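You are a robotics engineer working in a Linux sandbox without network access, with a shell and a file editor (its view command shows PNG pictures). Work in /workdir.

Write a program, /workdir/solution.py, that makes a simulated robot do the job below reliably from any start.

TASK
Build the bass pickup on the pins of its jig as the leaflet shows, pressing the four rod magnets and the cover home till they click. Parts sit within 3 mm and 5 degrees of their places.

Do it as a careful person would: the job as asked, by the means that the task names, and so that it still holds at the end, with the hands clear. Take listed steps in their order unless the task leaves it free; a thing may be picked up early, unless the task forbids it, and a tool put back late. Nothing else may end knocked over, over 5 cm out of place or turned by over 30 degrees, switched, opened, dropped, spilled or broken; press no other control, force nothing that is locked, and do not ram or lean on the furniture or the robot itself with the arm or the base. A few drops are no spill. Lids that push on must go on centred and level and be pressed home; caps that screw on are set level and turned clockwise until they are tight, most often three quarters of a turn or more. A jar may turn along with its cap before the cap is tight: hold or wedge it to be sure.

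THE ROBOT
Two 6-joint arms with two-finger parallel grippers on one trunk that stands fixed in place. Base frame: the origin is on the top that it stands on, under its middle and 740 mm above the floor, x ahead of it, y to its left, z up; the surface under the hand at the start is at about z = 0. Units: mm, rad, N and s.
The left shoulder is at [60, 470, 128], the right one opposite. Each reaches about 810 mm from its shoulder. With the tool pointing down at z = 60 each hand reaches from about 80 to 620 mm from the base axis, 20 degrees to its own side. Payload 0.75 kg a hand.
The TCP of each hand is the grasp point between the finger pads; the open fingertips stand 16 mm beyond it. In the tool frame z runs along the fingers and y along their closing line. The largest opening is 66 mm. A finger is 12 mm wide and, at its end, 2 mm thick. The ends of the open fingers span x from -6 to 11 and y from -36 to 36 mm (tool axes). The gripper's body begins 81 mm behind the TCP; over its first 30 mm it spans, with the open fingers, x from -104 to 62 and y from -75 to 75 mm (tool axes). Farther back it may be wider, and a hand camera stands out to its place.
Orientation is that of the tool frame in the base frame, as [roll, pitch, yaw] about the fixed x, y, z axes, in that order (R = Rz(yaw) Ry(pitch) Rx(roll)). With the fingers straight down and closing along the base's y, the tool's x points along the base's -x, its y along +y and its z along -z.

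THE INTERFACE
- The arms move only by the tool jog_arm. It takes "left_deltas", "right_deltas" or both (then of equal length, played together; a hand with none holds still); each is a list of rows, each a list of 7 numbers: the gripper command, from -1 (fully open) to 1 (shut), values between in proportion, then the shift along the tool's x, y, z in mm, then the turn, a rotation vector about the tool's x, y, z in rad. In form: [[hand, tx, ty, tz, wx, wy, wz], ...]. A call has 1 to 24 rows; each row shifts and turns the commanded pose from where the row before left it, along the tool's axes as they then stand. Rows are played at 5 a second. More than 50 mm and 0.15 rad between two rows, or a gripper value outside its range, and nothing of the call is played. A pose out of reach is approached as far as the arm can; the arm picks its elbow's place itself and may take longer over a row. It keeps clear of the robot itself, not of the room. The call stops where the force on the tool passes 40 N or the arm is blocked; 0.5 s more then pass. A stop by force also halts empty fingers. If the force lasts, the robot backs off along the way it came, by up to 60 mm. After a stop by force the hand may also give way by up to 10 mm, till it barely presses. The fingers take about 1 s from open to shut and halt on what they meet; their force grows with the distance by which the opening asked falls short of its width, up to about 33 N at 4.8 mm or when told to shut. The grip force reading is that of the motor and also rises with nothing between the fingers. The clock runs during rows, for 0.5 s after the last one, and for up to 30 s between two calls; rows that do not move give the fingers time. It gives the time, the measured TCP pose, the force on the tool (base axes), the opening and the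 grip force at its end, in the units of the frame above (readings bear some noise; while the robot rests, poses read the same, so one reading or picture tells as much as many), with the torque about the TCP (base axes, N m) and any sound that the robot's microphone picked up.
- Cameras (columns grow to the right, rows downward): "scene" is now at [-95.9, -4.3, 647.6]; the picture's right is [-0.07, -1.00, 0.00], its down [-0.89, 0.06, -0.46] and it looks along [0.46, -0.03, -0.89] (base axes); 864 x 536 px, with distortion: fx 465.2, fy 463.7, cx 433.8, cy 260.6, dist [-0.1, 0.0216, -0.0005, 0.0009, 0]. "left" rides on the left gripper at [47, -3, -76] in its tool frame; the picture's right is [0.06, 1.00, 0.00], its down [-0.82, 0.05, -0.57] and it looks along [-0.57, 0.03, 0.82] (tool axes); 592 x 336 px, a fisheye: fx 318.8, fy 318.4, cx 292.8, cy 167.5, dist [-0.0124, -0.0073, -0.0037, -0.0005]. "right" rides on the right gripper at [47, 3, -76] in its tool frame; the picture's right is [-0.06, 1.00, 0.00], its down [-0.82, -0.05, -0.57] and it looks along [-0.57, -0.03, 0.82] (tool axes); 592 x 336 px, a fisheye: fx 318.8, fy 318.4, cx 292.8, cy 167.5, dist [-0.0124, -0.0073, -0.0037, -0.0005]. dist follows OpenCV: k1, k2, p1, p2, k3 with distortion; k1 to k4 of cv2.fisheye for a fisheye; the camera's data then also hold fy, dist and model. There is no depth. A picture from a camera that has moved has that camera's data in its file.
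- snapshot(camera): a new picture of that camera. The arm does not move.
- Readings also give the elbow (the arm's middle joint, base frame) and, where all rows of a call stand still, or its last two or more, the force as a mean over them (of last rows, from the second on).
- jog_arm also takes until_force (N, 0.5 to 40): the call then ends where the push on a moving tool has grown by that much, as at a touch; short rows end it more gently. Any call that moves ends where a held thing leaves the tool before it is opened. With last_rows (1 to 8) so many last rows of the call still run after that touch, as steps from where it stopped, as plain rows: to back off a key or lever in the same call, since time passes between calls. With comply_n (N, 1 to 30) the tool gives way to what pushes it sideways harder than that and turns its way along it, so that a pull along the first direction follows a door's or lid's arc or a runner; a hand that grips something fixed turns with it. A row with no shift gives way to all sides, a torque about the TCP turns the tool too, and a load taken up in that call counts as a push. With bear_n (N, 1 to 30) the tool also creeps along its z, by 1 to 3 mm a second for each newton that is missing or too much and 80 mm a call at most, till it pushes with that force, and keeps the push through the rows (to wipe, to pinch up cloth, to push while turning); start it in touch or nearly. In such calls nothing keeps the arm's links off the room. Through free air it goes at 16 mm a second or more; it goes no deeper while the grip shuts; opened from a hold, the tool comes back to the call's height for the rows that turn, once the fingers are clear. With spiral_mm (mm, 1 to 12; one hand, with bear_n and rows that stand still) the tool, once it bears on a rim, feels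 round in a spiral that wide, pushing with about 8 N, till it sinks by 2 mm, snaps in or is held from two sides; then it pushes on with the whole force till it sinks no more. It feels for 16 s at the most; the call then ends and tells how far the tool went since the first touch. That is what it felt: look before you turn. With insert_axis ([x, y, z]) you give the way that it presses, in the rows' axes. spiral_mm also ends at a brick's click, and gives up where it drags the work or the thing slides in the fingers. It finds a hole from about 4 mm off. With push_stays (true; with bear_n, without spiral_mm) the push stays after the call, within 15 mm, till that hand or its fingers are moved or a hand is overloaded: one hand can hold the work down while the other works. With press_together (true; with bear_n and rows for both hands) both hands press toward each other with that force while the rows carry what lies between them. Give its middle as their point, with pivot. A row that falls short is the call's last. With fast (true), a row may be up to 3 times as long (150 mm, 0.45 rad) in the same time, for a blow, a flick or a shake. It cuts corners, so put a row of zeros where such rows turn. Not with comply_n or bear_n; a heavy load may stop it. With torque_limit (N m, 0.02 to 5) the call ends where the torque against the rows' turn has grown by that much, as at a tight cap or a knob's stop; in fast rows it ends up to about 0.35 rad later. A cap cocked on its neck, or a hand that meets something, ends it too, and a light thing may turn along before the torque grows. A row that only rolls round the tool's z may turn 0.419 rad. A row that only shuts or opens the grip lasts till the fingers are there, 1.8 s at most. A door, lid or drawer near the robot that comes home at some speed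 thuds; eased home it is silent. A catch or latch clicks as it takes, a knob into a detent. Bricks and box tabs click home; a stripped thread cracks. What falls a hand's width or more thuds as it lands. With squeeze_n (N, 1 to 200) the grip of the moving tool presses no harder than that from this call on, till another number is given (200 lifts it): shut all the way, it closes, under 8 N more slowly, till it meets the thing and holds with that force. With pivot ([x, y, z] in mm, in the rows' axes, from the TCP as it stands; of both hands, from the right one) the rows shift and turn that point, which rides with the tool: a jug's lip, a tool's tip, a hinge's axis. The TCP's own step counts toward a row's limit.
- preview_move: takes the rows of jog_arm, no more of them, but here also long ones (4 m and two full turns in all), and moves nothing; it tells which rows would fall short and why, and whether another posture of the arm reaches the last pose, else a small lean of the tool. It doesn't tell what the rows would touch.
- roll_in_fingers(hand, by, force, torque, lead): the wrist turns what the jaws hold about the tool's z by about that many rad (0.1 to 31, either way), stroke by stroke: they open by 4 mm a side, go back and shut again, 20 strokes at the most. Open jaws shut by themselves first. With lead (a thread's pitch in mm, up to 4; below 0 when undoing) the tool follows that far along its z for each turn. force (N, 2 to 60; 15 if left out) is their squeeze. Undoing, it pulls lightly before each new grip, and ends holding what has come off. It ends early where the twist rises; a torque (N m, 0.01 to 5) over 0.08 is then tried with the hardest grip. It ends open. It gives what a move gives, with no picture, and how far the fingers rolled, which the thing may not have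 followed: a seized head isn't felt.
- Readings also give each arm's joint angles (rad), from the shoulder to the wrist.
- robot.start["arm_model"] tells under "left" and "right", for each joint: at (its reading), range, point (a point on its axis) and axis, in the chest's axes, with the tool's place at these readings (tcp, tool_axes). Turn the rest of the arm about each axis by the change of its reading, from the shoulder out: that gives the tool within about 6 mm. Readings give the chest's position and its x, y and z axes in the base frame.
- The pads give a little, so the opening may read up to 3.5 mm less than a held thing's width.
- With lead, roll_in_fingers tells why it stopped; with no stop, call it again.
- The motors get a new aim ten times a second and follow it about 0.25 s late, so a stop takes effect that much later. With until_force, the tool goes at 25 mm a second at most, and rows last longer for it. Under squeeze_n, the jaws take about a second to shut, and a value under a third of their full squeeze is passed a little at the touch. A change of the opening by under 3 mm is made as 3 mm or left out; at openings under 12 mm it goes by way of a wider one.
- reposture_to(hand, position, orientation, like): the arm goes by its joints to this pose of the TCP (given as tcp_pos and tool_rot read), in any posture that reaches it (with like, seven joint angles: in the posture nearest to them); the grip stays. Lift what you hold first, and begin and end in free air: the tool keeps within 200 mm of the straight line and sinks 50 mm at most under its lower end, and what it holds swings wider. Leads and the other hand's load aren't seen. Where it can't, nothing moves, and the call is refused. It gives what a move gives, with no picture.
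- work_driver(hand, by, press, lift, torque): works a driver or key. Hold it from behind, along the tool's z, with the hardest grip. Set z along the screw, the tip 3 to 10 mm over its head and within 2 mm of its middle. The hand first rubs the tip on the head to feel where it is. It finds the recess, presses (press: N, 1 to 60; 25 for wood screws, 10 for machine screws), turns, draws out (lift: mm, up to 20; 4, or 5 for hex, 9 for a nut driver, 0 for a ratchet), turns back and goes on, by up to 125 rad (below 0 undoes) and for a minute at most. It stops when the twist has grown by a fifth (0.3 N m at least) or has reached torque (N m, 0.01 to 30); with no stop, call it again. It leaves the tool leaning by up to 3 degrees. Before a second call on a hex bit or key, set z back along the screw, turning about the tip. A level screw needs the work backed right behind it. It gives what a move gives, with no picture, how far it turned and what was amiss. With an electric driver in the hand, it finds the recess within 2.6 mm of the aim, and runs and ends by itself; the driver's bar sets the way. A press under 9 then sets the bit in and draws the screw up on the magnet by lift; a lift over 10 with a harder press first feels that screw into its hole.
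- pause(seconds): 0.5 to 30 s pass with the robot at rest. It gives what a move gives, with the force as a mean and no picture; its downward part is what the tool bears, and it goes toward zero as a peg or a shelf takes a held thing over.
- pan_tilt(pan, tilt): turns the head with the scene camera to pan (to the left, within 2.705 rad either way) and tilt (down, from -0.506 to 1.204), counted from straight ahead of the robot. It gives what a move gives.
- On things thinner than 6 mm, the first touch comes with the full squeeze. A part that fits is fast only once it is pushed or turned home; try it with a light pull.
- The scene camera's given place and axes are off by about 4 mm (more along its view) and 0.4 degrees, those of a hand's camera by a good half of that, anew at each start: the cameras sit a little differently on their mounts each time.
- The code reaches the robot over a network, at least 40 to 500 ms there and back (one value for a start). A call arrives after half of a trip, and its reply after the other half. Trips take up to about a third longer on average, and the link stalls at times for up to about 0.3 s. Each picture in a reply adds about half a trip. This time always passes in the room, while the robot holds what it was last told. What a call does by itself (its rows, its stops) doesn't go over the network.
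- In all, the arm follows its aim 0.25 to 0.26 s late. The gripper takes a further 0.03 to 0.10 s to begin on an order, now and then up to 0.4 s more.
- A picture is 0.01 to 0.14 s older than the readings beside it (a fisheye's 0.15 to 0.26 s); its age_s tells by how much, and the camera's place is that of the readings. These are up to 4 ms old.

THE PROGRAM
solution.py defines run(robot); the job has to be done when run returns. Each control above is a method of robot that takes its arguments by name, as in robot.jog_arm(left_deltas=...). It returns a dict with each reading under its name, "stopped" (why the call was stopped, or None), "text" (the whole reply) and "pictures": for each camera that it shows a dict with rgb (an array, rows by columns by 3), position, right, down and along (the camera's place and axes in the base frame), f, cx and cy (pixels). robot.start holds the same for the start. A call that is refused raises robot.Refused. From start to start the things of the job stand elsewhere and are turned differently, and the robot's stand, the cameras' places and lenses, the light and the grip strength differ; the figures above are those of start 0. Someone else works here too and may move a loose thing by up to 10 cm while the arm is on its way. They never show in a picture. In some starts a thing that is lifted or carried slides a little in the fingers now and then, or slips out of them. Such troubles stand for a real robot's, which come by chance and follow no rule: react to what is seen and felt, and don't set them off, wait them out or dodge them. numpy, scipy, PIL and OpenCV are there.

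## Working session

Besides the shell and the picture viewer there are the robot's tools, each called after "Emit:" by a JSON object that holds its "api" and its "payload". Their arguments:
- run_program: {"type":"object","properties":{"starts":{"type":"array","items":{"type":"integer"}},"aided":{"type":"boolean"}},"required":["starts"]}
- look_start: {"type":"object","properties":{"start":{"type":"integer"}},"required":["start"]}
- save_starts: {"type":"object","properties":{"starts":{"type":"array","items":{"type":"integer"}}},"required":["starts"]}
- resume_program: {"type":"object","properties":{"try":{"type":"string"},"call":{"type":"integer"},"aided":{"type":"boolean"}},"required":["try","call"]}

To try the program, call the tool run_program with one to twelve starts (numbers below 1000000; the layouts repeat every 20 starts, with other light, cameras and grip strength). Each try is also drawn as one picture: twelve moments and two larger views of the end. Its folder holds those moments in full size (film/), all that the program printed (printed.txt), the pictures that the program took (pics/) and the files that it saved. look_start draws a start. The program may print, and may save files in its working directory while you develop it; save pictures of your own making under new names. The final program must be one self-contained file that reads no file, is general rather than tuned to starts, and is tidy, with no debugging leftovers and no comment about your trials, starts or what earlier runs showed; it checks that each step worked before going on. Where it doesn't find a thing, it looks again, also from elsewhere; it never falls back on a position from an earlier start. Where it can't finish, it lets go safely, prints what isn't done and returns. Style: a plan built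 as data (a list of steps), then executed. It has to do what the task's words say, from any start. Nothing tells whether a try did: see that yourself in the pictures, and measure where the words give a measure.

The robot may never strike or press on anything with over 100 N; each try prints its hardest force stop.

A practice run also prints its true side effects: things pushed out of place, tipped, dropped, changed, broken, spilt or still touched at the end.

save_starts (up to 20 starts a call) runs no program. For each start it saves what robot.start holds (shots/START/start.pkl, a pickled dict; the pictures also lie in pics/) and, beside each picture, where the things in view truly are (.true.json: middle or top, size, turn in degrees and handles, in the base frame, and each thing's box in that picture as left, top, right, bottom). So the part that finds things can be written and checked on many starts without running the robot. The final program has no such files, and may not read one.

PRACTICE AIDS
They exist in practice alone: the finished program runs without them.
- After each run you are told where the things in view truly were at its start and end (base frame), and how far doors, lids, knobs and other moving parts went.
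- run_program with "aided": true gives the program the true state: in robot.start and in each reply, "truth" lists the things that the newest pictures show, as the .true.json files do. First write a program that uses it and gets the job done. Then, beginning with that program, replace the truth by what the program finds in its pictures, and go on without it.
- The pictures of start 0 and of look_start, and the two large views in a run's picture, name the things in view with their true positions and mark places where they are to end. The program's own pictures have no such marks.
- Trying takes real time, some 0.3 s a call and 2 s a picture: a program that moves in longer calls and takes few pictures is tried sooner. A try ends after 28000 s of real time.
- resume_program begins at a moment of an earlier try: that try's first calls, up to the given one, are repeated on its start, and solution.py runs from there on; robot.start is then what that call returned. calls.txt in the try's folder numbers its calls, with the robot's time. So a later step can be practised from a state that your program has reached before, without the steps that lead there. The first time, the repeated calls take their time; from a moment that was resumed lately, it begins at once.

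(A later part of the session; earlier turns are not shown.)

```bash
cd /workdir/dev; cat p8_arm.py p4_parts.py
```

```text
# ---------------------------------------------------------------- the arms

DRAWS = np.random.default_rng(0).normal(size=(200, 1, 6))
DRAWS = (DRAWS * [[1], [-1]]).reshape(-1, 6)


class Trouble(Exception):
    """A step did not go as planned."""


def backed_off(tool, distance):
    return shifted(tool, distance * unit(0.4 * UP - tool[:3, 2]))


class Arm:
    """One arm. Goals are true poses; the command and the readings are in the motors' own reckoning."""

    PARKED = np.array([0.0, -0.55, 1.9, 0.0, 1.6, 0.0])
    ROW_SHIFT, ROW_TURN, ROWS = 35.0, 0.13, 24
    # A joint slides once its command leads it by more than its play, and creeps by a share of a smaller lead.
    PLAY = np.array([[-3, -24, -9, -2.7, -4.2, -2.8], [3, 14.5, 7, 2.7, 4.4, 2.8]]) / 1000
    CREEP = np.array([0.08, 0.025, 0.06, 0, 0, 0])
    LEAD_PER_TORQUE = np.array([7, 12, 7.7, 40, 16, 0]) / 1000
    LEAD_DOUBT = np.array([0.7, 1.4, 1.8, 1.2, 1.5, 1.0]) / 1000
    TORQUE_TRUST = {"shifted": np.array([0.3, 0.25, 0.25, 0.4, 0.4, 0]),
                    "turned": np.array([0.3, 0.5, 0.8, 0.6, 0.9, 0])}

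    def __init__(self, robot, hand, bench):
        self.robot, self.hand, self.bench, self.survey = robot, hand, bench, bench.survey
        self.chain = self.survey.chains[hand]
        self.reply = robot.start
        self.read = self.command = tool_reading(robot.start, hand)
        self.asked = WIDEST
        self.load, self.grasp = None, None
        self.parked = False

    @property
    def errors(self):
        return self.survey.joint_errors(self.hand)

    @property
    def pose(self):
        return self.chain.pose(self.chain.joints(self.read) + self.errors)

    @property
    def opening(self):
        return self.reply[self.hand + "_opening"]

    @property
    def force(self):
        return np.array(self.reply.get(self.hand + "_mean force", self.reply[self.hand + "_ft_force"]))

    def angles(self, pose):
        """The motors' angles for a true pose, or None if it is out of reach."""
        q = self.chain.joints(pose)
        return None if q is None or self.chain.slack(q - self.errors) < -0.12 else q - self.errors

    def as_read(self, pose):
        q = self.angles(pose)
        if q is None:
            raise Trouble(f"the {self.hand} hand cannot reach its goal")
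        return self.chain.pose(q)

    def balls(self, q, opening, load=None):
        """Balls that cover the hand, its load and the forearm at the motors' angles."""
        pose, _, points = self.chain.links(q + self.errors)
        rows = hand_balls(round(opening))
        if load:
            rows = np.r_[rows, np.insert(apply(load.pose, load.kind.shape.edges[::3, :3]), 3, 1.0, axis=1)]
        forearm = points[2] + np.outer(np.linspace(0.3, 1, 5), points[4] - points[2])
        return np.r_[np.c_[apply(pose, rows[:, :3]), rows[:, 3]], np.insert(forearm, 3, 50.0, axis=1)]

    def rows(self, poses):
        grip = float(np.clip(1 - 2 * self.asked / WIDEST, -1, 1))
        steps = [inverse(before) @ pose for before, pose in zip([self.command] + poses, poses)]
        return [[grip, *step[:3, 3].tolist(), *turn_vector(step[:3, :3]).tolist()] for step in steps]

    def trailing(self, poses):
        """Where the joints come to rest after the commands, each trailing its own by up to its play."""
        q = self.chain.joints(self.read)
        for pose in poses:
            aim = self.chain.joints(pose)
            q = aim - np.clip(aim - q, *self.PLAY)
        return q

    def note(self, reply):
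        self.reply, self.read = reply, tool_reading(reply, self.hand)
        self.bench.snaps += str(reply.get("heard")).count("snap")
        self.bench.pops += str(reply.get("heard")).count("pop")
        if self.load and self.opening < self.grasp.span(self.load.kind) - 5:
            self.load = None

    def reckon(self, before, expected, turned):
        """Mends the estimate of the command by how the joints went and by the torques that they read."""
        q, aim = self.chain.joints(self.read), self.chain.joints(self.command)
        rates = self.chain.jacobian(q, apply(self.read, [0, 0, -self.chain.hand]))
        torques = -rates.T @ np.r_[self.force / 1000, self.reply[self.hand + "_wrist_torque"]]
        lead = aim - (expected if turned else q)
        lead += self.TORQUE_TRUST["turned" if turned else "shifted"] * (torques * self.LEAD_PER_TORQUE - lead)
        if not turned:
            lead += np.where(np.abs(q - before) > 0.003, np.sign(q - before), 0)
        self.command = self.chain.pose(q + np.clip(lead, *self.PLAY))

    def play(self, poses, free=True, **options):
        """Commands the poses in turn; tells why the arm stopped short, if it did."""
        self.parked = False
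        for first in range(0, len(poses), self.ROWS):
            part = poses[first:first + self.ROWS]
            rows, before, expected = self.rows(part), self.chain.joints(self.read), self.trailing(part)
            try:
                self.note(self.robot.jog_arm(**{self.hand + "_deltas": rows}, **options))
            except self.robot.Refused as refusal:
                raise Trouble(f"the {self.hand} arm refused a move: {refusal}")
            self.command = part[-1]
            reason = self.reply["stopped"] or next((key for key in self.reply if "out of reach" in key), None)
            if reason:
                self.command = self.read
                return reason
            if free:
                self.reckon(before, expected, np.abs(rows)[:, 4:].max() > 1e-6)
        return None

    def leading(self, goal, poses=()):
        """The command that takes the joints to a pose as read, after the given commands."""
        q, before = self.chain.joints(goal), self.trailing([self.command, *poses])
        return self.chain.pose(q + np.clip(self.PLAY[1] * (q - before) / 0.003, *self.PLAY))

    def best_shift(self, wanted, weights):
        """The shift of the command that best brings about a small step of the tool, given the joints' play."""
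        q = self.chain.joints(self.read)
        rates = self.chain.jacobian(q, self.read[:3, 3])
        joint_rates = np.linalg.inv(rates)[:, :3]
        shifts = np.linalg.inv(joint_rates[:3])
        leads = self.chain.joints(self.command) - q + DRAWS[:10] * self.LEAD_DOUBT
        best = joint_rates[:3] @ wanted[:3]
        for scatter in (0.015, 0.006, 0.002, 0.0007):
            trials = np.r_[best + scatter * DRAWS[:, :3] * [0.4, 1, 1], [best]]
            lead = leads + (trials @ (joint_rates @ shifts).T)[:, None]
            moves = lead - (1 - self.CREEP) * np.clip(lead, *self.PLAY)
            cost = (((moves @ rates.T - wanted) @ weights.T) ** 2).sum(axis=2).mean(axis=1)
            best = trials[(cost + ((trials * 8) ** 2).sum(axis=1)).argmin()]
        return shifts @ best

    def line(self, end, pace=1.0, start=None):
        """Poses from the start, or else the command, straight to the end."""
        start = self.command if start is None else start
        step = offset(end, start)
        count = int(max(norm(step[:3]) / self.ROW_SHIFT, norm(step[3:]) / self.ROW_TURN) / pace) + 1
        return [nudged(start, step * (i + 1) / count) for i in range(count)]

    def sweep(self, waypoints):
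        """Joint angles along straight legs through the waypoints, one for each row."""
        path = []
        for start, end in zip(waypoints, waypoints[1:]):
            poses = [self.chain.pose(q) for q in np.linspace(start, end, 9)]
            steps = np.array([offset(after, before) for before, after in zip(poses, poses[1:])])
            count = 8 * max(np.linalg.norm(steps[:, :3], axis=1).max() / self.ROW_SHIFT,
                            np.linalg.norm(steps[:, 3:], axis=1).max() / self.ROW_TURN)
            path += list(np.linspace(start, end, int(count) + 2)[1:])
        return path

    def allows(self, poses):
        """Whether the robot itself would go through the poses."""
        some = poses[::-1][::-(-len(poses) // self.ROWS)][::-1]
        try:
            reply = self.robot.preview_move(**{self.hand + "_deltas": self.rows(some)})
        except self.robot.Refused:
            return False
        return not any("fall short" in key for key in reply)

    def routes(self, start, end):
        """Waypoints between two postures, the shorter ways first."""
        def raised(q, by):
            return q + [0, -by, 0, 0, by, 0] if q[4] + by < 2 else q + [0, -by, 0, 0, 0, 0]
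        yield [start, end]
        for by in (0.08, 0.2, 0.4):
            yield [start, raised(start, by), raised(end, by), end]
        for waist, shoulder, elbow in ((0.6, 0.0, 1.6), (0.5, -0.4, 1.8), (0.3, -0.6, 2.0)):
            for by in (0.1, 0.35):
                turns = [np.array([waist, shoulder, elbow, 0, 1.5, q[5]]) for q in (start, end)]
                yield [start, raised(start, by), *turns, raised(end, by), end]

    def free_paths(self, start, end):
        """Paths between two postures with the room at each of their rows, the tight ones last."""
        obstacles, opening = self.bench.obstacles(), max(self.opening, self.asked)
        ends = [obstacles.room(self.balls(q, opening, self.load)) for q in (start, end)]
        tight = []
        for waypoints in self.routes(start, end):
            path = self.sweep(waypoints)
            near = np.linalg.norm(np.array(path)[:, None] - [start, end], axis=2)
            rooms = np.array([obstacles.room(self.balls(q, opening, self.load)) for q in path])
            if all(self.chain.slack(q) > -0.13 for q in path):
                if (rooms > np.minimum((ends + 25 * near - 2).min(axis=1), 14)).all():
                    yield path, rooms
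                elif (rooms > np.minimum((ends + 10 * near - 3).min(axis=1), 8)).all():
                    tight.append((path, rooms))
        yield from tight

    def way_to(self, end):
        """Poses through free air to the motors' angles, closer together where there is little room; or None."""
        start = self.chain.joints(self.command)
        for path, rooms in islice(self.free_paths(start, end), 5):
            poses = [self.chain.pose(q) for before, after, room in zip([start] + path, path, rooms)
                     for q in np.linspace(before, after, 2 if room > 28 else 4)[1:]]
            if self.allows(poses):
                return poses
        return None

    def follow(self, poses):
        reason = self.play(poses + poses[-1:]) if poses else "there is no free way"
        if reason:
            raise Trouble(f"the {self.hand} arm did not arrive: {reason}")

    def travel(self, pose):
        self.follow(self.way_to(self.chain.joints(self.as_read(pose))))
        self.go(pose)

    def park(self):
        if not self.parked:
            self.follow(self.way_to(self.PARKED))
            self.parked = True

    def grip(self, opening, rest=5, **options):
        self.asked = opening
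        self.play([self.command] * rest, **options)

    def go(self, goal, pace=1.0):
        """Straight to a pose nearby, to within a few millimetres."""
        poses = []
        for pose in self.line(self.as_read(goal), pace, self.read):
            poses += self.line(self.leading(pose, poses), 1.1, poses[-1] if poses else None)
        self.follow(poses)

    def steer(self, goal, way=-UP, shift=0.5, depth=0.8, rounds=12):
        """Closes in on the goal along the way by pure shifts; tells whether it got there."""
        goal = self.as_read(goal)
        weights = np.diag([1, 1, 1, 15, 15, 15.0])
        weights[:3, :3] -= 0.55 * np.outer(way, way)
        for _ in range(rounds):
            error = offset(goal, self.read)
            along = error[:3] @ way
            aside = norm(error[:3] - along * way)
            if aside < shift and -2 * depth < along < depth:
                return True
            error[:3] -= way * min(max(along, 0), max(0.4 * along - 0.6, 0) + max(aside - shift, 0))
            self.follow(self.line(shifted(self.command, self.best_shift(error, weights))))
        return False

    def look(self):
        """A picture from the hand, with the motors' angles and the camera's true pose."""
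        view = View(self.robot.snapshot(camera=self.hand)["pictures"][self.hand])
        view.angles = self.chain.joints(self.read)
        view.pose = self.survey.camera(self.hand, view.angles)
        return view

    def blockers(self):
        """What the fingers and their load hide, in the camera's axes."""
        solids = finger_solids(self.opening)
        if self.load:
            solids += moved_solids(self.load.kind.screens, self.load.pose)
        return moved_solids(solids, inverse(self.survey.mount(self.hand)))

    def bearing(self):
        """By how many N the upward force exceeds what the joints' friction alone could show."""
        rates = self.chain.jacobian(self.chain.joints(self.read), apply(self.read, [0, 0, -self.chain.hand]))
        sinking = np.linalg.solve(rates[:3, :3], -1000 * UP)
        return self.force[2] - (self.PLAY[:, :3] / self.LEAD_PER_TORQUE[:3] * sinking).max(axis=0).sum()

    def touch(self, goal, gate=2.0, aim=0.45, beyond=3.0, push=2.0):
        """Sinks onto the goal, passing the gate's height only within the aim; tells whether anything bore the tool."""
        goal, level = self.as_read(goal), np.inf
        for count in range(60):
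            error = offset(goal, self.read)
            height, aside = -error[2], norm(error[:2])
            if self.bearing() > push:
                return True
            if height < -beyond:
                break
            level = min(level, height + 0.5) - 0.7
            if height > gate + 1:
                level = gate + 0.4 * (height - gate - 1)
            elif height > gate - 1 and aside > aim * (1 + count / 25):
                level = gate
            error[2:] = max(level - height, -8), 0, 0, 0
            self.follow([shifted(self.command, self.best_shift(error, np.diag([1, 1, 0.6, 10, 10, 10])))] * 2)
        return False

    def ease(self):
        """Stops pressing: a stop by force on the way up brings the command back to the tool's height."""
        command = self.command
        if self.play(self.line(shifted(command, 9 * UP), 0.1), False, until_force=0.5):
            self.command = shifted(command, (self.read - command)[2, 3] * UP)

    def bear(self, force, rows, **options):
        """Bears straight down with so many N, and eases off again."""
        down = (-self.pose[2, :3]).tolist()
        if not self.play([self.command] * rows, False, bear_n=force, insert_axis=down, **options):
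            self.command = self.read
            self.ease()

    def feel_in(self, width, force):
        """Bears down and feels round in a spiral till the load sinks in, then pushes it as far as it goes."""
        self.bear(force, 2, spiral_mm=width)

    def push(self, force):
        self.bear(force, 16)

    def rise(self, height):
        """Straight up by short steps, so as to draw the load out of its guides."""
        start = self.pose
        for level in np.arange(3, height + 3, 3):
            self.steer(shifted(start, level * UP), UP, 0.8, 1.0, 3)

    def take(self, load, grasp):
        self.load, self.grasp = load, grasp

    def let_go(self):
        """Opens the fingers a little, stops pressing and draws them back."""
        self.load = None
        self.grip(min(self.opening + 11, WIDEST), 6)
        if self.bearing() > 0:
            self.ease()
        self.back_off(12, 0.3)
        self.asked = WIDEST if self.opening > 30 else self.asked
        self.back_off(33, 0.5)

    def back_off(self, distance, pace):
        ways = backed_off(self.pose, distance), shifted(self.pose, distance * UP)
        self.go(max(ways, key=lambda pose: min(self.chain.slack(self.angles(pose)), 0)), pace)


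# ---------------------------------------------------------------- the things on the bench

PITCH = 19.0
HOLES = [(k - 1.5) * PITCH for k in range(4)]
PINS = [-50.0, 50.0]
SCREWS = list(product((-74, 74), (-29, 29)))
BAR_TOP, PIN_TOP, RIB_TOP = 30.0, 38.0, 16.0
MAGNET_WIDTH, MAGNET_LENGTH, BEVEL = 9.5, 19.0, 0.82


class Kind:
    """A flat-topped thing, its origin under its middle and x along its length.

    A paint is a brightness, warmth and greenness against the mat's, then a tolerance for each."""

    def __init__(self, name, size, paints, rounded=True, holes=(), bite=0.0):
        self.name, self.paints, self.holes, self.bite = name, np.array(paints), holes, bite
        self.length, self.width, self.height = size
        self.outline = (oval if rounded else oblong)(self.length, self.width)
        self.yaws = np.arange(0, 180, 7.5) * DEG
        self.lying = np.eye(4)
        self.shape = Shape().block(self.outline, 0, self.height)
        for hole in holes:
            self.shape.rim(hole, self.height, hole=True, wall=2)
        self.screens = self.shape.solids


def row_of_holes(diameter):
    return [circle(diameter, x) for x in HOLES]


WINDOW = 4.3
ROUND_THE_HOLES = ([[(0, side, 0, WINDOW)] for side in (-1, 1)]
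                   + [[(-1, 0, 0, x - PITCH + WINDOW), (1, 0, 0, WINDOW - x)] for x in HOLES + [HOLES[-1] + PITCH]])

LONG_PLATE = Kind("long plate", (112, 32, 2), [(-0.2, 0.45, 0, 0.25, 0.18, 0.1)], bite=-5.3,
                  holes=row_of_holes(9.5) + [circle(4.3, x) for x in PINS])
SHORT_PLATE = Kind("short plate", (83, 26, 2), [(0, 1.3, -0.32, 0.3, 0.35, 0.14)], bite=-3.5,
                   holes=row_of_holes(9.9))
SHORT_PLATE.screens = [np.r_[SHORT_PLATE.shape.solids[0], cuts] for cuts in ROUND_THE_HOLES]
COIL = Kind("coil", (82, 24.8, 11), [(0.3, 1.6, 0, 0.5, 0.4, 0.14), (1.0, 0.95, 0.08, 0.3, 0.3, 0.1)], bite=3.0,
            holes=[oval(69, 11.8)])
COVER = Kind("cover", (88.7, 31.8, 15), [(0.9, 0.66, 0.06, 0.25, 0.16, 0.1)], bite=4.0, holes=row_of_holes(10.2))

MAGNET = Kind("magnet", (MAGNET_LENGTH, MAGNET_WIDTH, 6), [(0.75, 0.4, 0, 0.4, 0.17, 0.08)])
MAGNET.outline = oblong(MAGNET_LENGTH, MAGNET_WIDTH - 1.5)
MAGNET.lying = frame((0, 0, MAGNET_WIDTH / 2), about_y(np.pi / 2))
MAGNET.shape = Shape().rod(MAGNET_WIDTH, 0, 0, 1 - MAGNET_LENGTH / 2, MAGNET_LENGTH / 2 - 1)
MAGNET.shape.solid(circle(MAGNET_WIDTH), -MAGNET_LENGTH / 2, MAGNET_LENGTH / 2)
for end in (-1, 1):
    MAGNET.shape.rim(circle(MAGNET_WIDTH - 2 * BEVEL), end * MAGNET_LENGTH / 2, end, slopes=(0, 45))
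    MAGNET.shape.rim(circle(MAGNET_WIDTH), end * (MAGNET_LENGTH / 2 - BEVEL), end, slopes=(45, 90))

MAGNET.screens = MAGNET.shape.solids

WOOD = [(0.45, 0.95, 0.06, 0.25, 0.2, 0.1)]
BOARD = Kind("parts board", (150, 150, 8), WOOD, rounded=False)
RACK = Kind("magnet rack", (150, 50, 8), WOOD, rounded=False)
RACK.shape.block(oblong(140, 26), RACK.height, 13, 0)

LEAFLET = Kind("leaflet", (430, 60, 0), [(0.7, 0.53, 0.01, 0.3, 0.15, 0.08)], rounded=False)
LEAFLET.yaws = np.arange(-135, -44, 3) * DEG
LEAFLET.shape = Shape().add(Shape().rim(oblong(420, 306, 6), 0), frame((0, 46.5, 132.5), about_x(60 * DEG)))
LEAFLET_ROOM = hull([(x, y, z) for x in (-220, 220) for y, z in ((-42, 0), (120, 280), (175, 280), (175, 0))])

JIG = Kind("jig", (169.6, 79.6, 11.9), [(0.3, 0.38, 0, 0.7, 0.12, 0.07)], rounded=False)
JIG.shape.block(oblong(115.4, 19.8), JIG.height, BAR_TOP, 0)
for pin in PINS:
    JIG.shape.rod(3.8, pin, 0, BAR_TOP + 0.5, PIN_TOP - 2).solid(circle(3.8, pin), BAR_TOP, PIN_TOP)
for screw in SCREWS:
    JIG.shape.rim(circle(8.6, *screw), JIG.height + 0.3, weight=0.5)

PARTS = (LONG_PLATE, SHORT_PLATE, COIL, COVER, MAGNET)
```

```bash
cd /workdir/dev; cat p1_geom.py p2_shapes.py p3_view.py
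```

```text
from collections import namedtuple
from functools import lru_cache
from itertools import islice, product

import cv2
import numpy as np
from scipy import ndimage
from scipy.spatial import ConvexHull

UP = np.array([0.0, 0.0, 1.0])
DEG = np.pi / 180


# ---------------------------------------------------------------- geometry

def turn(vector):
    return cv2.Rodrigues(np.asarray(vector, float).reshape(3, 1))[0]


def turn_vector(rotation):
    skew = np.array([rotation[2, 1] - rotation[1, 2], rotation[0, 2] - rotation[2, 0],
                     rotation[1, 0] - rotation[0, 1]]) / 2
    if np.trace(rotation) > 2.99:
        return skew * (1 + skew @ skew / 6)
    return cv2.Rodrigues(np.ascontiguousarray(rotation))[0].ravel()


def about_x(angle):
    c, s = np.cos(angle), np.sin(angle)
    return np.array([[1, 0, 0], [0, c, -s], [0, s, c]])


def about_y(angle):
    c, s = np.cos(angle), np.sin(angle)
    return np.array([[c, 0, s], [0, 1, 0], [-s, 0, c]])


def about_z(angle):
    c, s = np.cos(angle), np.sin(angle)
    return np.array([[c, -s, 0], [s, c, 0], [0, 0, 1]])


def frame(position=(0, 0, 0), rotation=np.eye(3)):
    pose = np.eye(4)
    pose[:3, :3] = rotation
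    pose[:3, 3] = position
    return pose


def inverse(pose):
    return frame(-pose[:3, :3].T @ pose[:3, 3], pose[:3, :3].T)


def apply(pose, points):
    return np.asarray(points, float) @ pose[:3, :3].T + pose[:3, 3]


def shifted(pose, shift):
    return frame(pose[:3, 3] + shift, pose[:3, :3])


def nudged(pose, step):
    """The pose moved by step[:3] and turned about its own origin by step[3:], in the outer axes."""
    return frame(pose[:3, 3] + step[:3], turn(step[3:]) @ pose[:3, :3])


def offset(pose, reference):
    """The step that nudges the reference to the pose."""
    return np.r_[pose[:3, 3] - reference[:3, 3], turn_vector(pose[:3, :3] @ reference[:3, :3].T)]


def flat(x, y, z, yaw):
    return frame((x, y, z), about_z(yaw))


def yaw_of(pose):
    return np.arctan2(pose[1, 0], pose[0, 0])


def wrap(angle, period=2 * np.pi):
    return (angle + period / 2) % period - period / 2


def norm(vector):
    return float(np.linalg.norm(vector))


def unit(vectors):
    return vectors / np.maximum(np.linalg.norm(vectors, axis=-1, keepdims=True), 1e-9)


def cross_matrix(v):
    return np.array([[0, -v[2], v[1]], [v[2], 0, -v[0]], [-v[1], v[0], 0]])


def tool_axes(heading, lean=0.0):
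    """Fingers down, the camera looking toward the heading; a positive lean raises the camera's side."""
    return about_z(heading) @ about_y(np.pi + lean)


class Chain:
    """The kinematics of one arm: waist, shoulder, elbow and a wrist of three meeting axes."""

    JOINTS = [0, 1, 3, 4, 5, 6]

    def __init__(self, model, chest):
        at = np.array(model["at"])[self.JOINTS]
        points = np.array(model["point"])[self.JOINTS] + chest
        self.limits = np.array(model["range"])[self.JOINTS]
        self.side = np.sign(model["axis"][0][2])
        self.shoulder = points[1]
        self.upper = norm(points[2] - points[1])
        self.fore = norm(points[4] - points[2])
        self.hand = norm(np.array(model["tcp"]) + chest - points[4])
        azimuth = self.side * at[0]
        outward = np.array([np.cos(azimuth), np.sin(azimuth), 0])
        self.crank = np.arctan2((points[2] - points[1]) @ outward, points[2, 2] - points[1, 2]) - at[1]

    def links(self, q):
        """The tool's pose, and each joint's axis and a point on it."""
        waist = about_z(self.side * q[0])
        fore = waist @ about_y(q[1] + q[2])
        rolled = fore @ about_z(self.side * q[3])
        tool = rolled @ about_y(q[4]) @ about_z(self.side * q[5])
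        bend = q[1] + self.crank
        elbow = self.shoulder + waist @ [self.upper * np.sin(bend), 0, self.upper * np.cos(bend)]
        wrist = elbow + self.fore * fore[:, 2]
        axes = np.array([self.side * UP, waist[:, 1], waist[:, 1], self.side * fore[:, 2], rolled[:, 1],
                         self.side * tool[:, 2]])
        points = np.array([self.shoulder, self.shoulder, elbow, wrist, wrist, wrist])
        return frame(wrist + self.hand * tool[:, 2], tool), axes, points

    def pose(self, q):
        return self.links(q)[0]

    def jacobian(self, q, point):
        _, axes, points = self.links(q)
        return np.hstack([np.cross(axes, point - points), axes]).T

    def joints(self, pose):
        """The elbow-up angles for a pose, limits aside; None beyond the arm's length."""
        reach = pose[:3, 3] - self.hand * pose[:3, 2] - self.shoulder
        azimuth = np.arctan2(reach[1], reach[0])
        cosine = (reach @ reach - self.upper ** 2 - self.fore ** 2) / (2 * self.upper * self.fore)
        if abs(cosine) >= 1:
            return None
        bend = np.arccos(cosine)
        upper = (np.arctan2(np.hypot(*reach[:2]), reach[2])
                 - np.arctan2(self.fore * np.sin(bend), self.upper + self.fore * cosine))
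        wrist = (about_z(azimuth) @ about_y(upper + bend)).T @ pose[:3, :3]
        return np.array([self.side * azimuth, upper - self.crank, bend + self.crank,
                         self.side * np.arctan2(wrist[1, 2], wrist[0, 2]),
                         np.arctan2(np.hypot(wrist[0, 2], wrist[1, 2]), wrist[2, 2]),
                         self.side * np.arctan2(wrist[2, 1], -wrist[2, 0])])

    def slack(self, q):
        """How far the angles are from their ends, the trunk, a stretched elbow and a straight wrist."""
        if q is None:
            return -1.0
        return min((q - self.limits[:, 0]).min(), (self.limits[:, 1] - q).min(), 3 * (1.33 - q[0]),
                   q[2] - self.crank - 0.2, q[4] - 0.25, 2.0 - abs(q[3]))


# ---------------------------------------------------------------- shapes

def oval(length, width, spacing=2.0, x=0.0, y=0.0):
    """Points and outward normals round an oval with half-circle ends."""
    radius, half = width / 2, (length - width) / 2
    count = max(6, int(np.pi * radius / spacing))
    angles = (np.arange(count) + 0.5) / count * np.pi - np.pi / 2
    normals = np.c_[np.cos(angles), np.sin(angles)]
    points = normals * radius + [half, 0]
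    count = int(2 * half / spacing)
    if count:
        along = half - (np.arange(count) + 0.5) / count * 2 * half
        points = np.r_[points, np.c_[along, np.full(count, radius)]]
        normals = np.r_[normals, np.tile([0.0, 1.0], (count, 1))]
    return np.r_[points, -points] + [x, y], np.r_[normals, -normals]


def circle(diameter, x=0.0, y=0.0):
    return oval(diameter, diameter, 1.5, x, y)


def oblong(length, width, spacing=2.5):
    rows = []
    for size, other, normal in ((length, width, (0.0, 1.0)), (width, length, (1.0, 0.0))):
        count = int(size / spacing)
        along = ((np.arange(count) + 0.5) / count - 0.5) * size
        rows.append(np.c_[np.outer(along, normal[::-1]) + np.multiply(normal, other / 2),
                          np.tile(normal, (count, 1))])
    rows = np.vstack(rows)
    return np.r_[rows[:, :2], -rows[:, :2]], np.r_[rows[:, 2:], -rows[:, 2:]]


class Shape:
    """A thing as the cameras see it: edges between faces, upright rods, and convex solids that hide."""

    def __init__(self):
        self.edges = np.zeros((0, 14))
        self.rods = []
        self.solids = []

    def rim(self, outline, z, facing=1, hole=False, weight=1.0, wall=0.0, slopes=(0, 90)):
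        """The edge between a face that looks up or down and a wall of the given height, each with its slope."""
        points, normals = outline
        count = len(points)
        sides = np.c_[-normals if hole else normals, np.zeros(count)]
        faces = [facing * UP * np.cos(slope * DEG) + sides * np.sin(slope * DEG) for slope in slopes]
        rows = np.c_[points, np.full(count, z), np.cross(UP, sides), faces[0], faces[1],
                     np.full(count, weight), np.full(count, wall)]
        self.edges = np.r_[self.edges, rows]
        return self

    def solid(self, outline, bottom, top):
        points, normals = outline
        angles = np.arange(0, 360, 90 if len(np.unique(normals, axis=0)) == 4 else 15) * DEG
        normals = np.c_[np.cos(angles), np.sin(angles)]
        planes = np.c_[normals, np.zeros(len(angles)), -(points @ normals.T).max(axis=0)]
        self.solids.append(np.r_[planes, [[0, 0, 1, -top], [0, 0, -1, bottom]]])
        return self

    def block(self, outline, bottom, top, foot_weight=0.3):
        self.rim(outline, top, wall=top - bottom).solid(outline, bottom, top)
        return self.rim(outline, bottom, -1, weight=foot_weight) if foot_weight else self

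    def rod(self, diameter, x, y, bottom, top, weight=1.0):
        self.rods.append((np.array([x, y, bottom]), np.array([x, y, top]), diameter / 2, weight))
        return self

    def add(self, other, pose):
        rotation = pose[:3, :3]
        edges = other.edges.copy()
        edges[:, :12] = (edges[:, :12].reshape(-1, 4, 3) @ rotation.T).reshape(-1, 12)
        edges[:, :3] += pose[:3, 3]
        self.edges = np.r_[self.edges, edges]
        self.rods += [(apply(pose, a), apply(pose, b), radius, weight) for a, b, radius, weight in other.rods]
        self.solids += moved_solids(other.solids, pose)
        return self

    def outline(self, eye, others=()):
        """The edge points seen from the eye, their tangents and their weights."""
        edges = self.edges
        sight = unit(eye - edges[:, :3])
        face, side = (sight * edges[:, 6:9]).sum(axis=1), (sight * edges[:, 9:12]).sum(axis=1)
        thin_wall = (side > 0) & (face > 0) & (np.abs(side * edges[:, 13] - 1.2) < 0.9)
        rows = [np.c_[edges[:, :6], edges[:, 12] * np.where(thin_wall, 0.3, 1)][(face > 0.05) | (side > 0.08)]]
        for bottom, top, radius, weight in self.rods:
            axis = unit(top - bottom)
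            aside = unit(np.cross(axis, eye - bottom)) * radius
            count = max(2, int(norm(np.cross(top - bottom, unit(eye - bottom))) / 1.2))
            middle = bottom + np.outer((np.arange(count) + 0.5) / count, top - bottom)
            rows.append(np.c_[np.r_[middle + aside, middle - aside], np.tile(np.r_[axis, weight], (2 * count, 1))])
        rows = np.vstack(rows)
        rows = rows[~hidden(rows[:, :3], eye, self.solids, -0.6) & ~hidden(rows[:, :3], eye, others, 0.8)]
        return rows[:, :3], rows[:, 3:6], rows[:, 6]


def moved_solids(solids, pose):
    back = inverse(pose)
    return [planes @ back for planes in solids]


def hull(points):
    return np.unique(np.round(ConvexHull(points).equations, 6), axis=0)


def hidden(points, eye, solids, growth):
    """Which points lie behind any of the convex solids, each grown by so many mm."""
    result = np.zeros(len(points), bool)
    for planes in solids:
        start = points @ planes[:, :3].T + planes[:, 3] - growth
        rate = (eye - points) @ planes[:, :3].T
        rate[np.abs(rate) < 1e-9] = 1e-9
        crossing = -start / rate
        enter = np.where(rate < 0, crossing, 0).max(axis=1, initial=0)
        leave = np.where(rate > 0, crossing, 1).min(axis=1, initial=1)
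        result |= enter < leave
    return result


# ---------------------------------------------------------------- pictures

class View:
    """One picture with its camera; poses of things are given in the camera's axes."""

    def __init__(self, picture):
        self.rgb = np.asarray(picture["rgb"], np.float32)
        self.smooth = cv2.GaussianBlur(self.rgb, (0, 0), 0.7)
        left, _, right = np.linalg.svd(np.array([picture["right"], picture["down"], picture["along"]]).T)
        self.pose = frame(picture["position"], left @ right)
        self.focal = np.array([picture["f"], picture.get("fy", picture["f"])])
        self.centre = np.array([picture["cx"], picture["cy"]])
        self.dist = np.r_[picture.get("dist", []), np.zeros(5)][:5]
        self.fisheye = picture.get("model") == "fisheye"

    def project(self, points):
        k = self.dist
        if self.fisheye:
            radius = np.maximum(np.hypot(points[..., 0], points[..., 1]), 1e-9)
            angle = np.arctan2(radius, points[..., 2])
            square = np.minimum(angle ** 2, 1.7)
            bent = angle * (1 + square * (k[0] + square * (k[1] + square * (k[2] + square * k[3]))))
            return points[..., :2] * (bent / radius)[..., None] * self.focal + self.centre
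        depth = np.maximum(points[..., 2], 1e-3)
        x, y = points[..., 0] / depth, points[..., 1] / depth
        square = np.minimum(x * x + y * y, 2.5)
        radial = 1 + square * (k[0] + square * (k[1] + square * k[4]))
        bent = np.stack([x * radial + 2 * k[2] * x * y + k[3] * (square + 2 * x * x),
                         y * radial + k[2] * (square + 2 * y * y) + 2 * k[3] * x * y], axis=-1)
        return bent * self.focal + self.centre

    def inside(self, pixels, border=3):
        height, width = self.rgb.shape[:2]
        return ((pixels > border) & (pixels < [width - 1 - border, height - 1 - border])).all(axis=-1)

    def colours(self, pixels, image=None):
        return cv2.remap(self.smooth if image is None else image, pixels.astype(np.float32), None,
                         cv2.INTER_LINEAR, borderMode=cv2.BORDER_REPLICATE)

    def contour(self, shape, pose, blockers=(), border=3):
        """A shape's visible edge points: in its own axes, as pixels, their pixel normals, their weights."""
        back = inverse(pose)
        points, tangents, weights = shape.outline(back[:3, 3], moved_solids(blockers, back))
        pixels = self.project(apply(pose, points))
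        along = self.project(apply(pose, points + 0.1 * tangents)) - pixels
        keep = self.inside(pixels, border)
        spacing = np.minimum(np.linalg.norm(along, axis=1) * 10, 1)
        return points[keep], pixels[keep], (unit(along)[:, ::-1] * [1, -1])[keep], (weights * spacing)[keep]

    def edge_offsets(self, pixels, normals, reach):
        """How far along each normal the likeliest edge lies, and its strength."""
        steps = np.arange(-reach - 1.5, reach + 1.6, 0.5)
        line = pixels[:, None] + normals[:, None] * steps[:, None]
        aside = (normals[:, ::-1] * [0.8, -0.8])[:, None]
        profile = (self.colours(line + aside) + self.colours(line - aside)) / 2
        slope = np.linalg.norm(profile[:, 2:] - profile[:, :-2], axis=2)
        before, here, after = slope[:, :-2], slope[:, 1:-1], slope[:, 2:]
        steps = steps[2:-2]
        peaks = np.where((here >= before) & (here > after), here, 0)
        best = (np.sqrt(peaks) * np.exp(-0.5 * (steps / reach) ** 2)).argmax(axis=1)
        at = np.arange(len(pixels)), best
        bend = np.minimum(before[at] - 2 * here[at] + after[at], -1e-6)
        return steps[best] + 0.25 * np.clip((before[at] - after[at]) / bend, -1, 1), peaks[at]

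    def pixel_rates(self, pose, points, normals):
        """Pixels moved along the normals for each unit of a nudge of the pose."""
        seen = apply(pose, points)
        pixels = self.project(seen)
        rates = np.stack([((self.project(seen + 0.01 * axis) - pixels) * normals).sum(axis=1) * 100
                          for axis in np.eye(3)], axis=1)
        return np.c_[rates, np.cross(seen - pose[:3, 3], rates)]

    def refine(self, shape, pose, prior, spread, blockers=(), reaches=(6, 4, 3, 2, 2, 1.5, 1.5)):
        """Fits a shape's edges to the picture's, given a prior pose and its covariance."""
        stiffness = np.linalg.inv(spread)
        fit = Fit(pose, np.zeros((6, 6)), 0.0, 0.0)
        for reach in reaches:
            points, pixels, normals, weights = self.contour(shape, pose, blockers)
            if len(points) < 6:
                return Fit(pose, np.zeros((6, 6)), 0.0, 0.0)
            offsets, strength = self.edge_offsets(pixels, normals, reach)
            rates = self.pixel_rates(pose, points, normals)
            trust = weights * np.clip((strength - 2) / 10, 0, 1)
            drift, step = offset(pose, prior), np.zeros(6)
            for scale in (reach / 2, reach / 3, max(reach / 4, 0.45)):
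                heed = EDGE_WEIGHT * trust / (1 + ((offsets - rates @ step) / scale) ** 2) ** 2
                information = rates.T @ (rates * heed[:, None])
                step = np.linalg.solve(information + stiffness, rates.T @ (heed * offsets) - stiffness @ drift)
            pose = nudged(pose, step)
            support = float((trust * np.exp(-0.5 * ((offsets - rates @ step) / 0.8) ** 2)).sum())
            fit = Fit(pose, information, support / weights.sum(), support)
        return fit

    def likely_shifts(self, shape, pose, spread, blockers, count):
        """The nudges within the prior that slide the shape's outline onto the most edges."""
        points, pixels, normals, weights = self.contour(shape, pose, blockers, border=-20)
        if len(points) < 6:
            return []
        middle = points.mean(axis=0, keepdims=True)
        rates = np.vstack([self.pixel_rates(pose, middle, axis[None]) for axis in np.eye(2)])
        scatter = rates @ spread @ rates.T + np.eye(2)
        spans = np.minimum(3 * np.sqrt(np.diag(scatter)), 70)
        grid = np.stack(np.meshgrid(*[np.arange(-span, span + 1, 1.5) for span in spans]), axis=-1)
        gradients = [cv2.GaussianBlur(cv2.Sobel(self.rgb, cv2.CV_32F, dx, 1 - dx) / 8, (0, 0), 1.3) for dx in (1, 0)]
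        score = np.zeros(grid.shape[:2])
        for i in range(0, len(points), 1 + len(points) // 120):
            across, down = (self.colours(pixels[i] + grid, image) for image in gradients)
            normal = np.linalg.norm(across * normals[i, 0] + down * normals[i, 1], axis=2)
            tangent = np.linalg.norm(across * normals[i, 1] - down * normals[i, 0], axis=2)
            score += weights[i] * np.tanh(np.maximum(normal - tangent, 0) / 8) * self.inside(pixels[i] + grid, 0)
        score *= np.exp(-0.03 * ((grid @ np.linalg.inv(scatter)) * grid).sum(axis=2))
        peaks = np.argwhere((score == ndimage.maximum_filter(score, 5)) & (score > 0))
        peaks = sorted(peaks, key=lambda at: -score[tuple(at)])[:count]
        return [spread @ rates.T @ np.linalg.solve(scatter, grid[tuple(at)]) for at in peaks]

    def locate(self, shape, prior, spread, blockers=(), tries=3, rounds=1):
        """The best fit of a shape that is expected near the prior pose."""
        stiffness = np.linalg.inv(spread)

        def merit(fit):
            drift = offset(fit.pose, prior)
            return np.sqrt(fit.support * fit.match) * np.exp(-0.008 * drift @ stiffness @ drift)
        best, start = self.refine(shape, prior, prior, spread, blockers), prior
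        for _ in range(rounds):
            starts = [nudged(start, step) for step in self.likely_shifts(shape, start, spread, blockers, tries)]
            best = max([best] + [self.refine(shape, pose, prior, spread, blockers) for pose in starts], key=merit)
            wider = self.refine(shape, best.pose, prior, spread, blockers, (12, 8, 5, 3, 2, 1.5, 1.5))
            best = max(best, wider, key=merit)
            start = best.pose
        return best


EDGE_WEIGHT = 0.5


class Fit:
    """A fitted pose, what the picture tells of it, and the share and number of its edges that were found."""

    def __init__(self, pose, information, match, support):
        self.pose, self.information, self.match, self.support = pose, information, match, support


def spread_of(shift, angle, rotation=np.eye(3)):
    """The covariance of a pose from its errors along and about the given axes (mm, degrees)."""
    axes = np.kron(np.eye(2), rotation)
    return axes @ np.diag(np.r_[np.ones(3) * shift, np.ones(3) * angle * DEG] ** 2) @ axes.T
```

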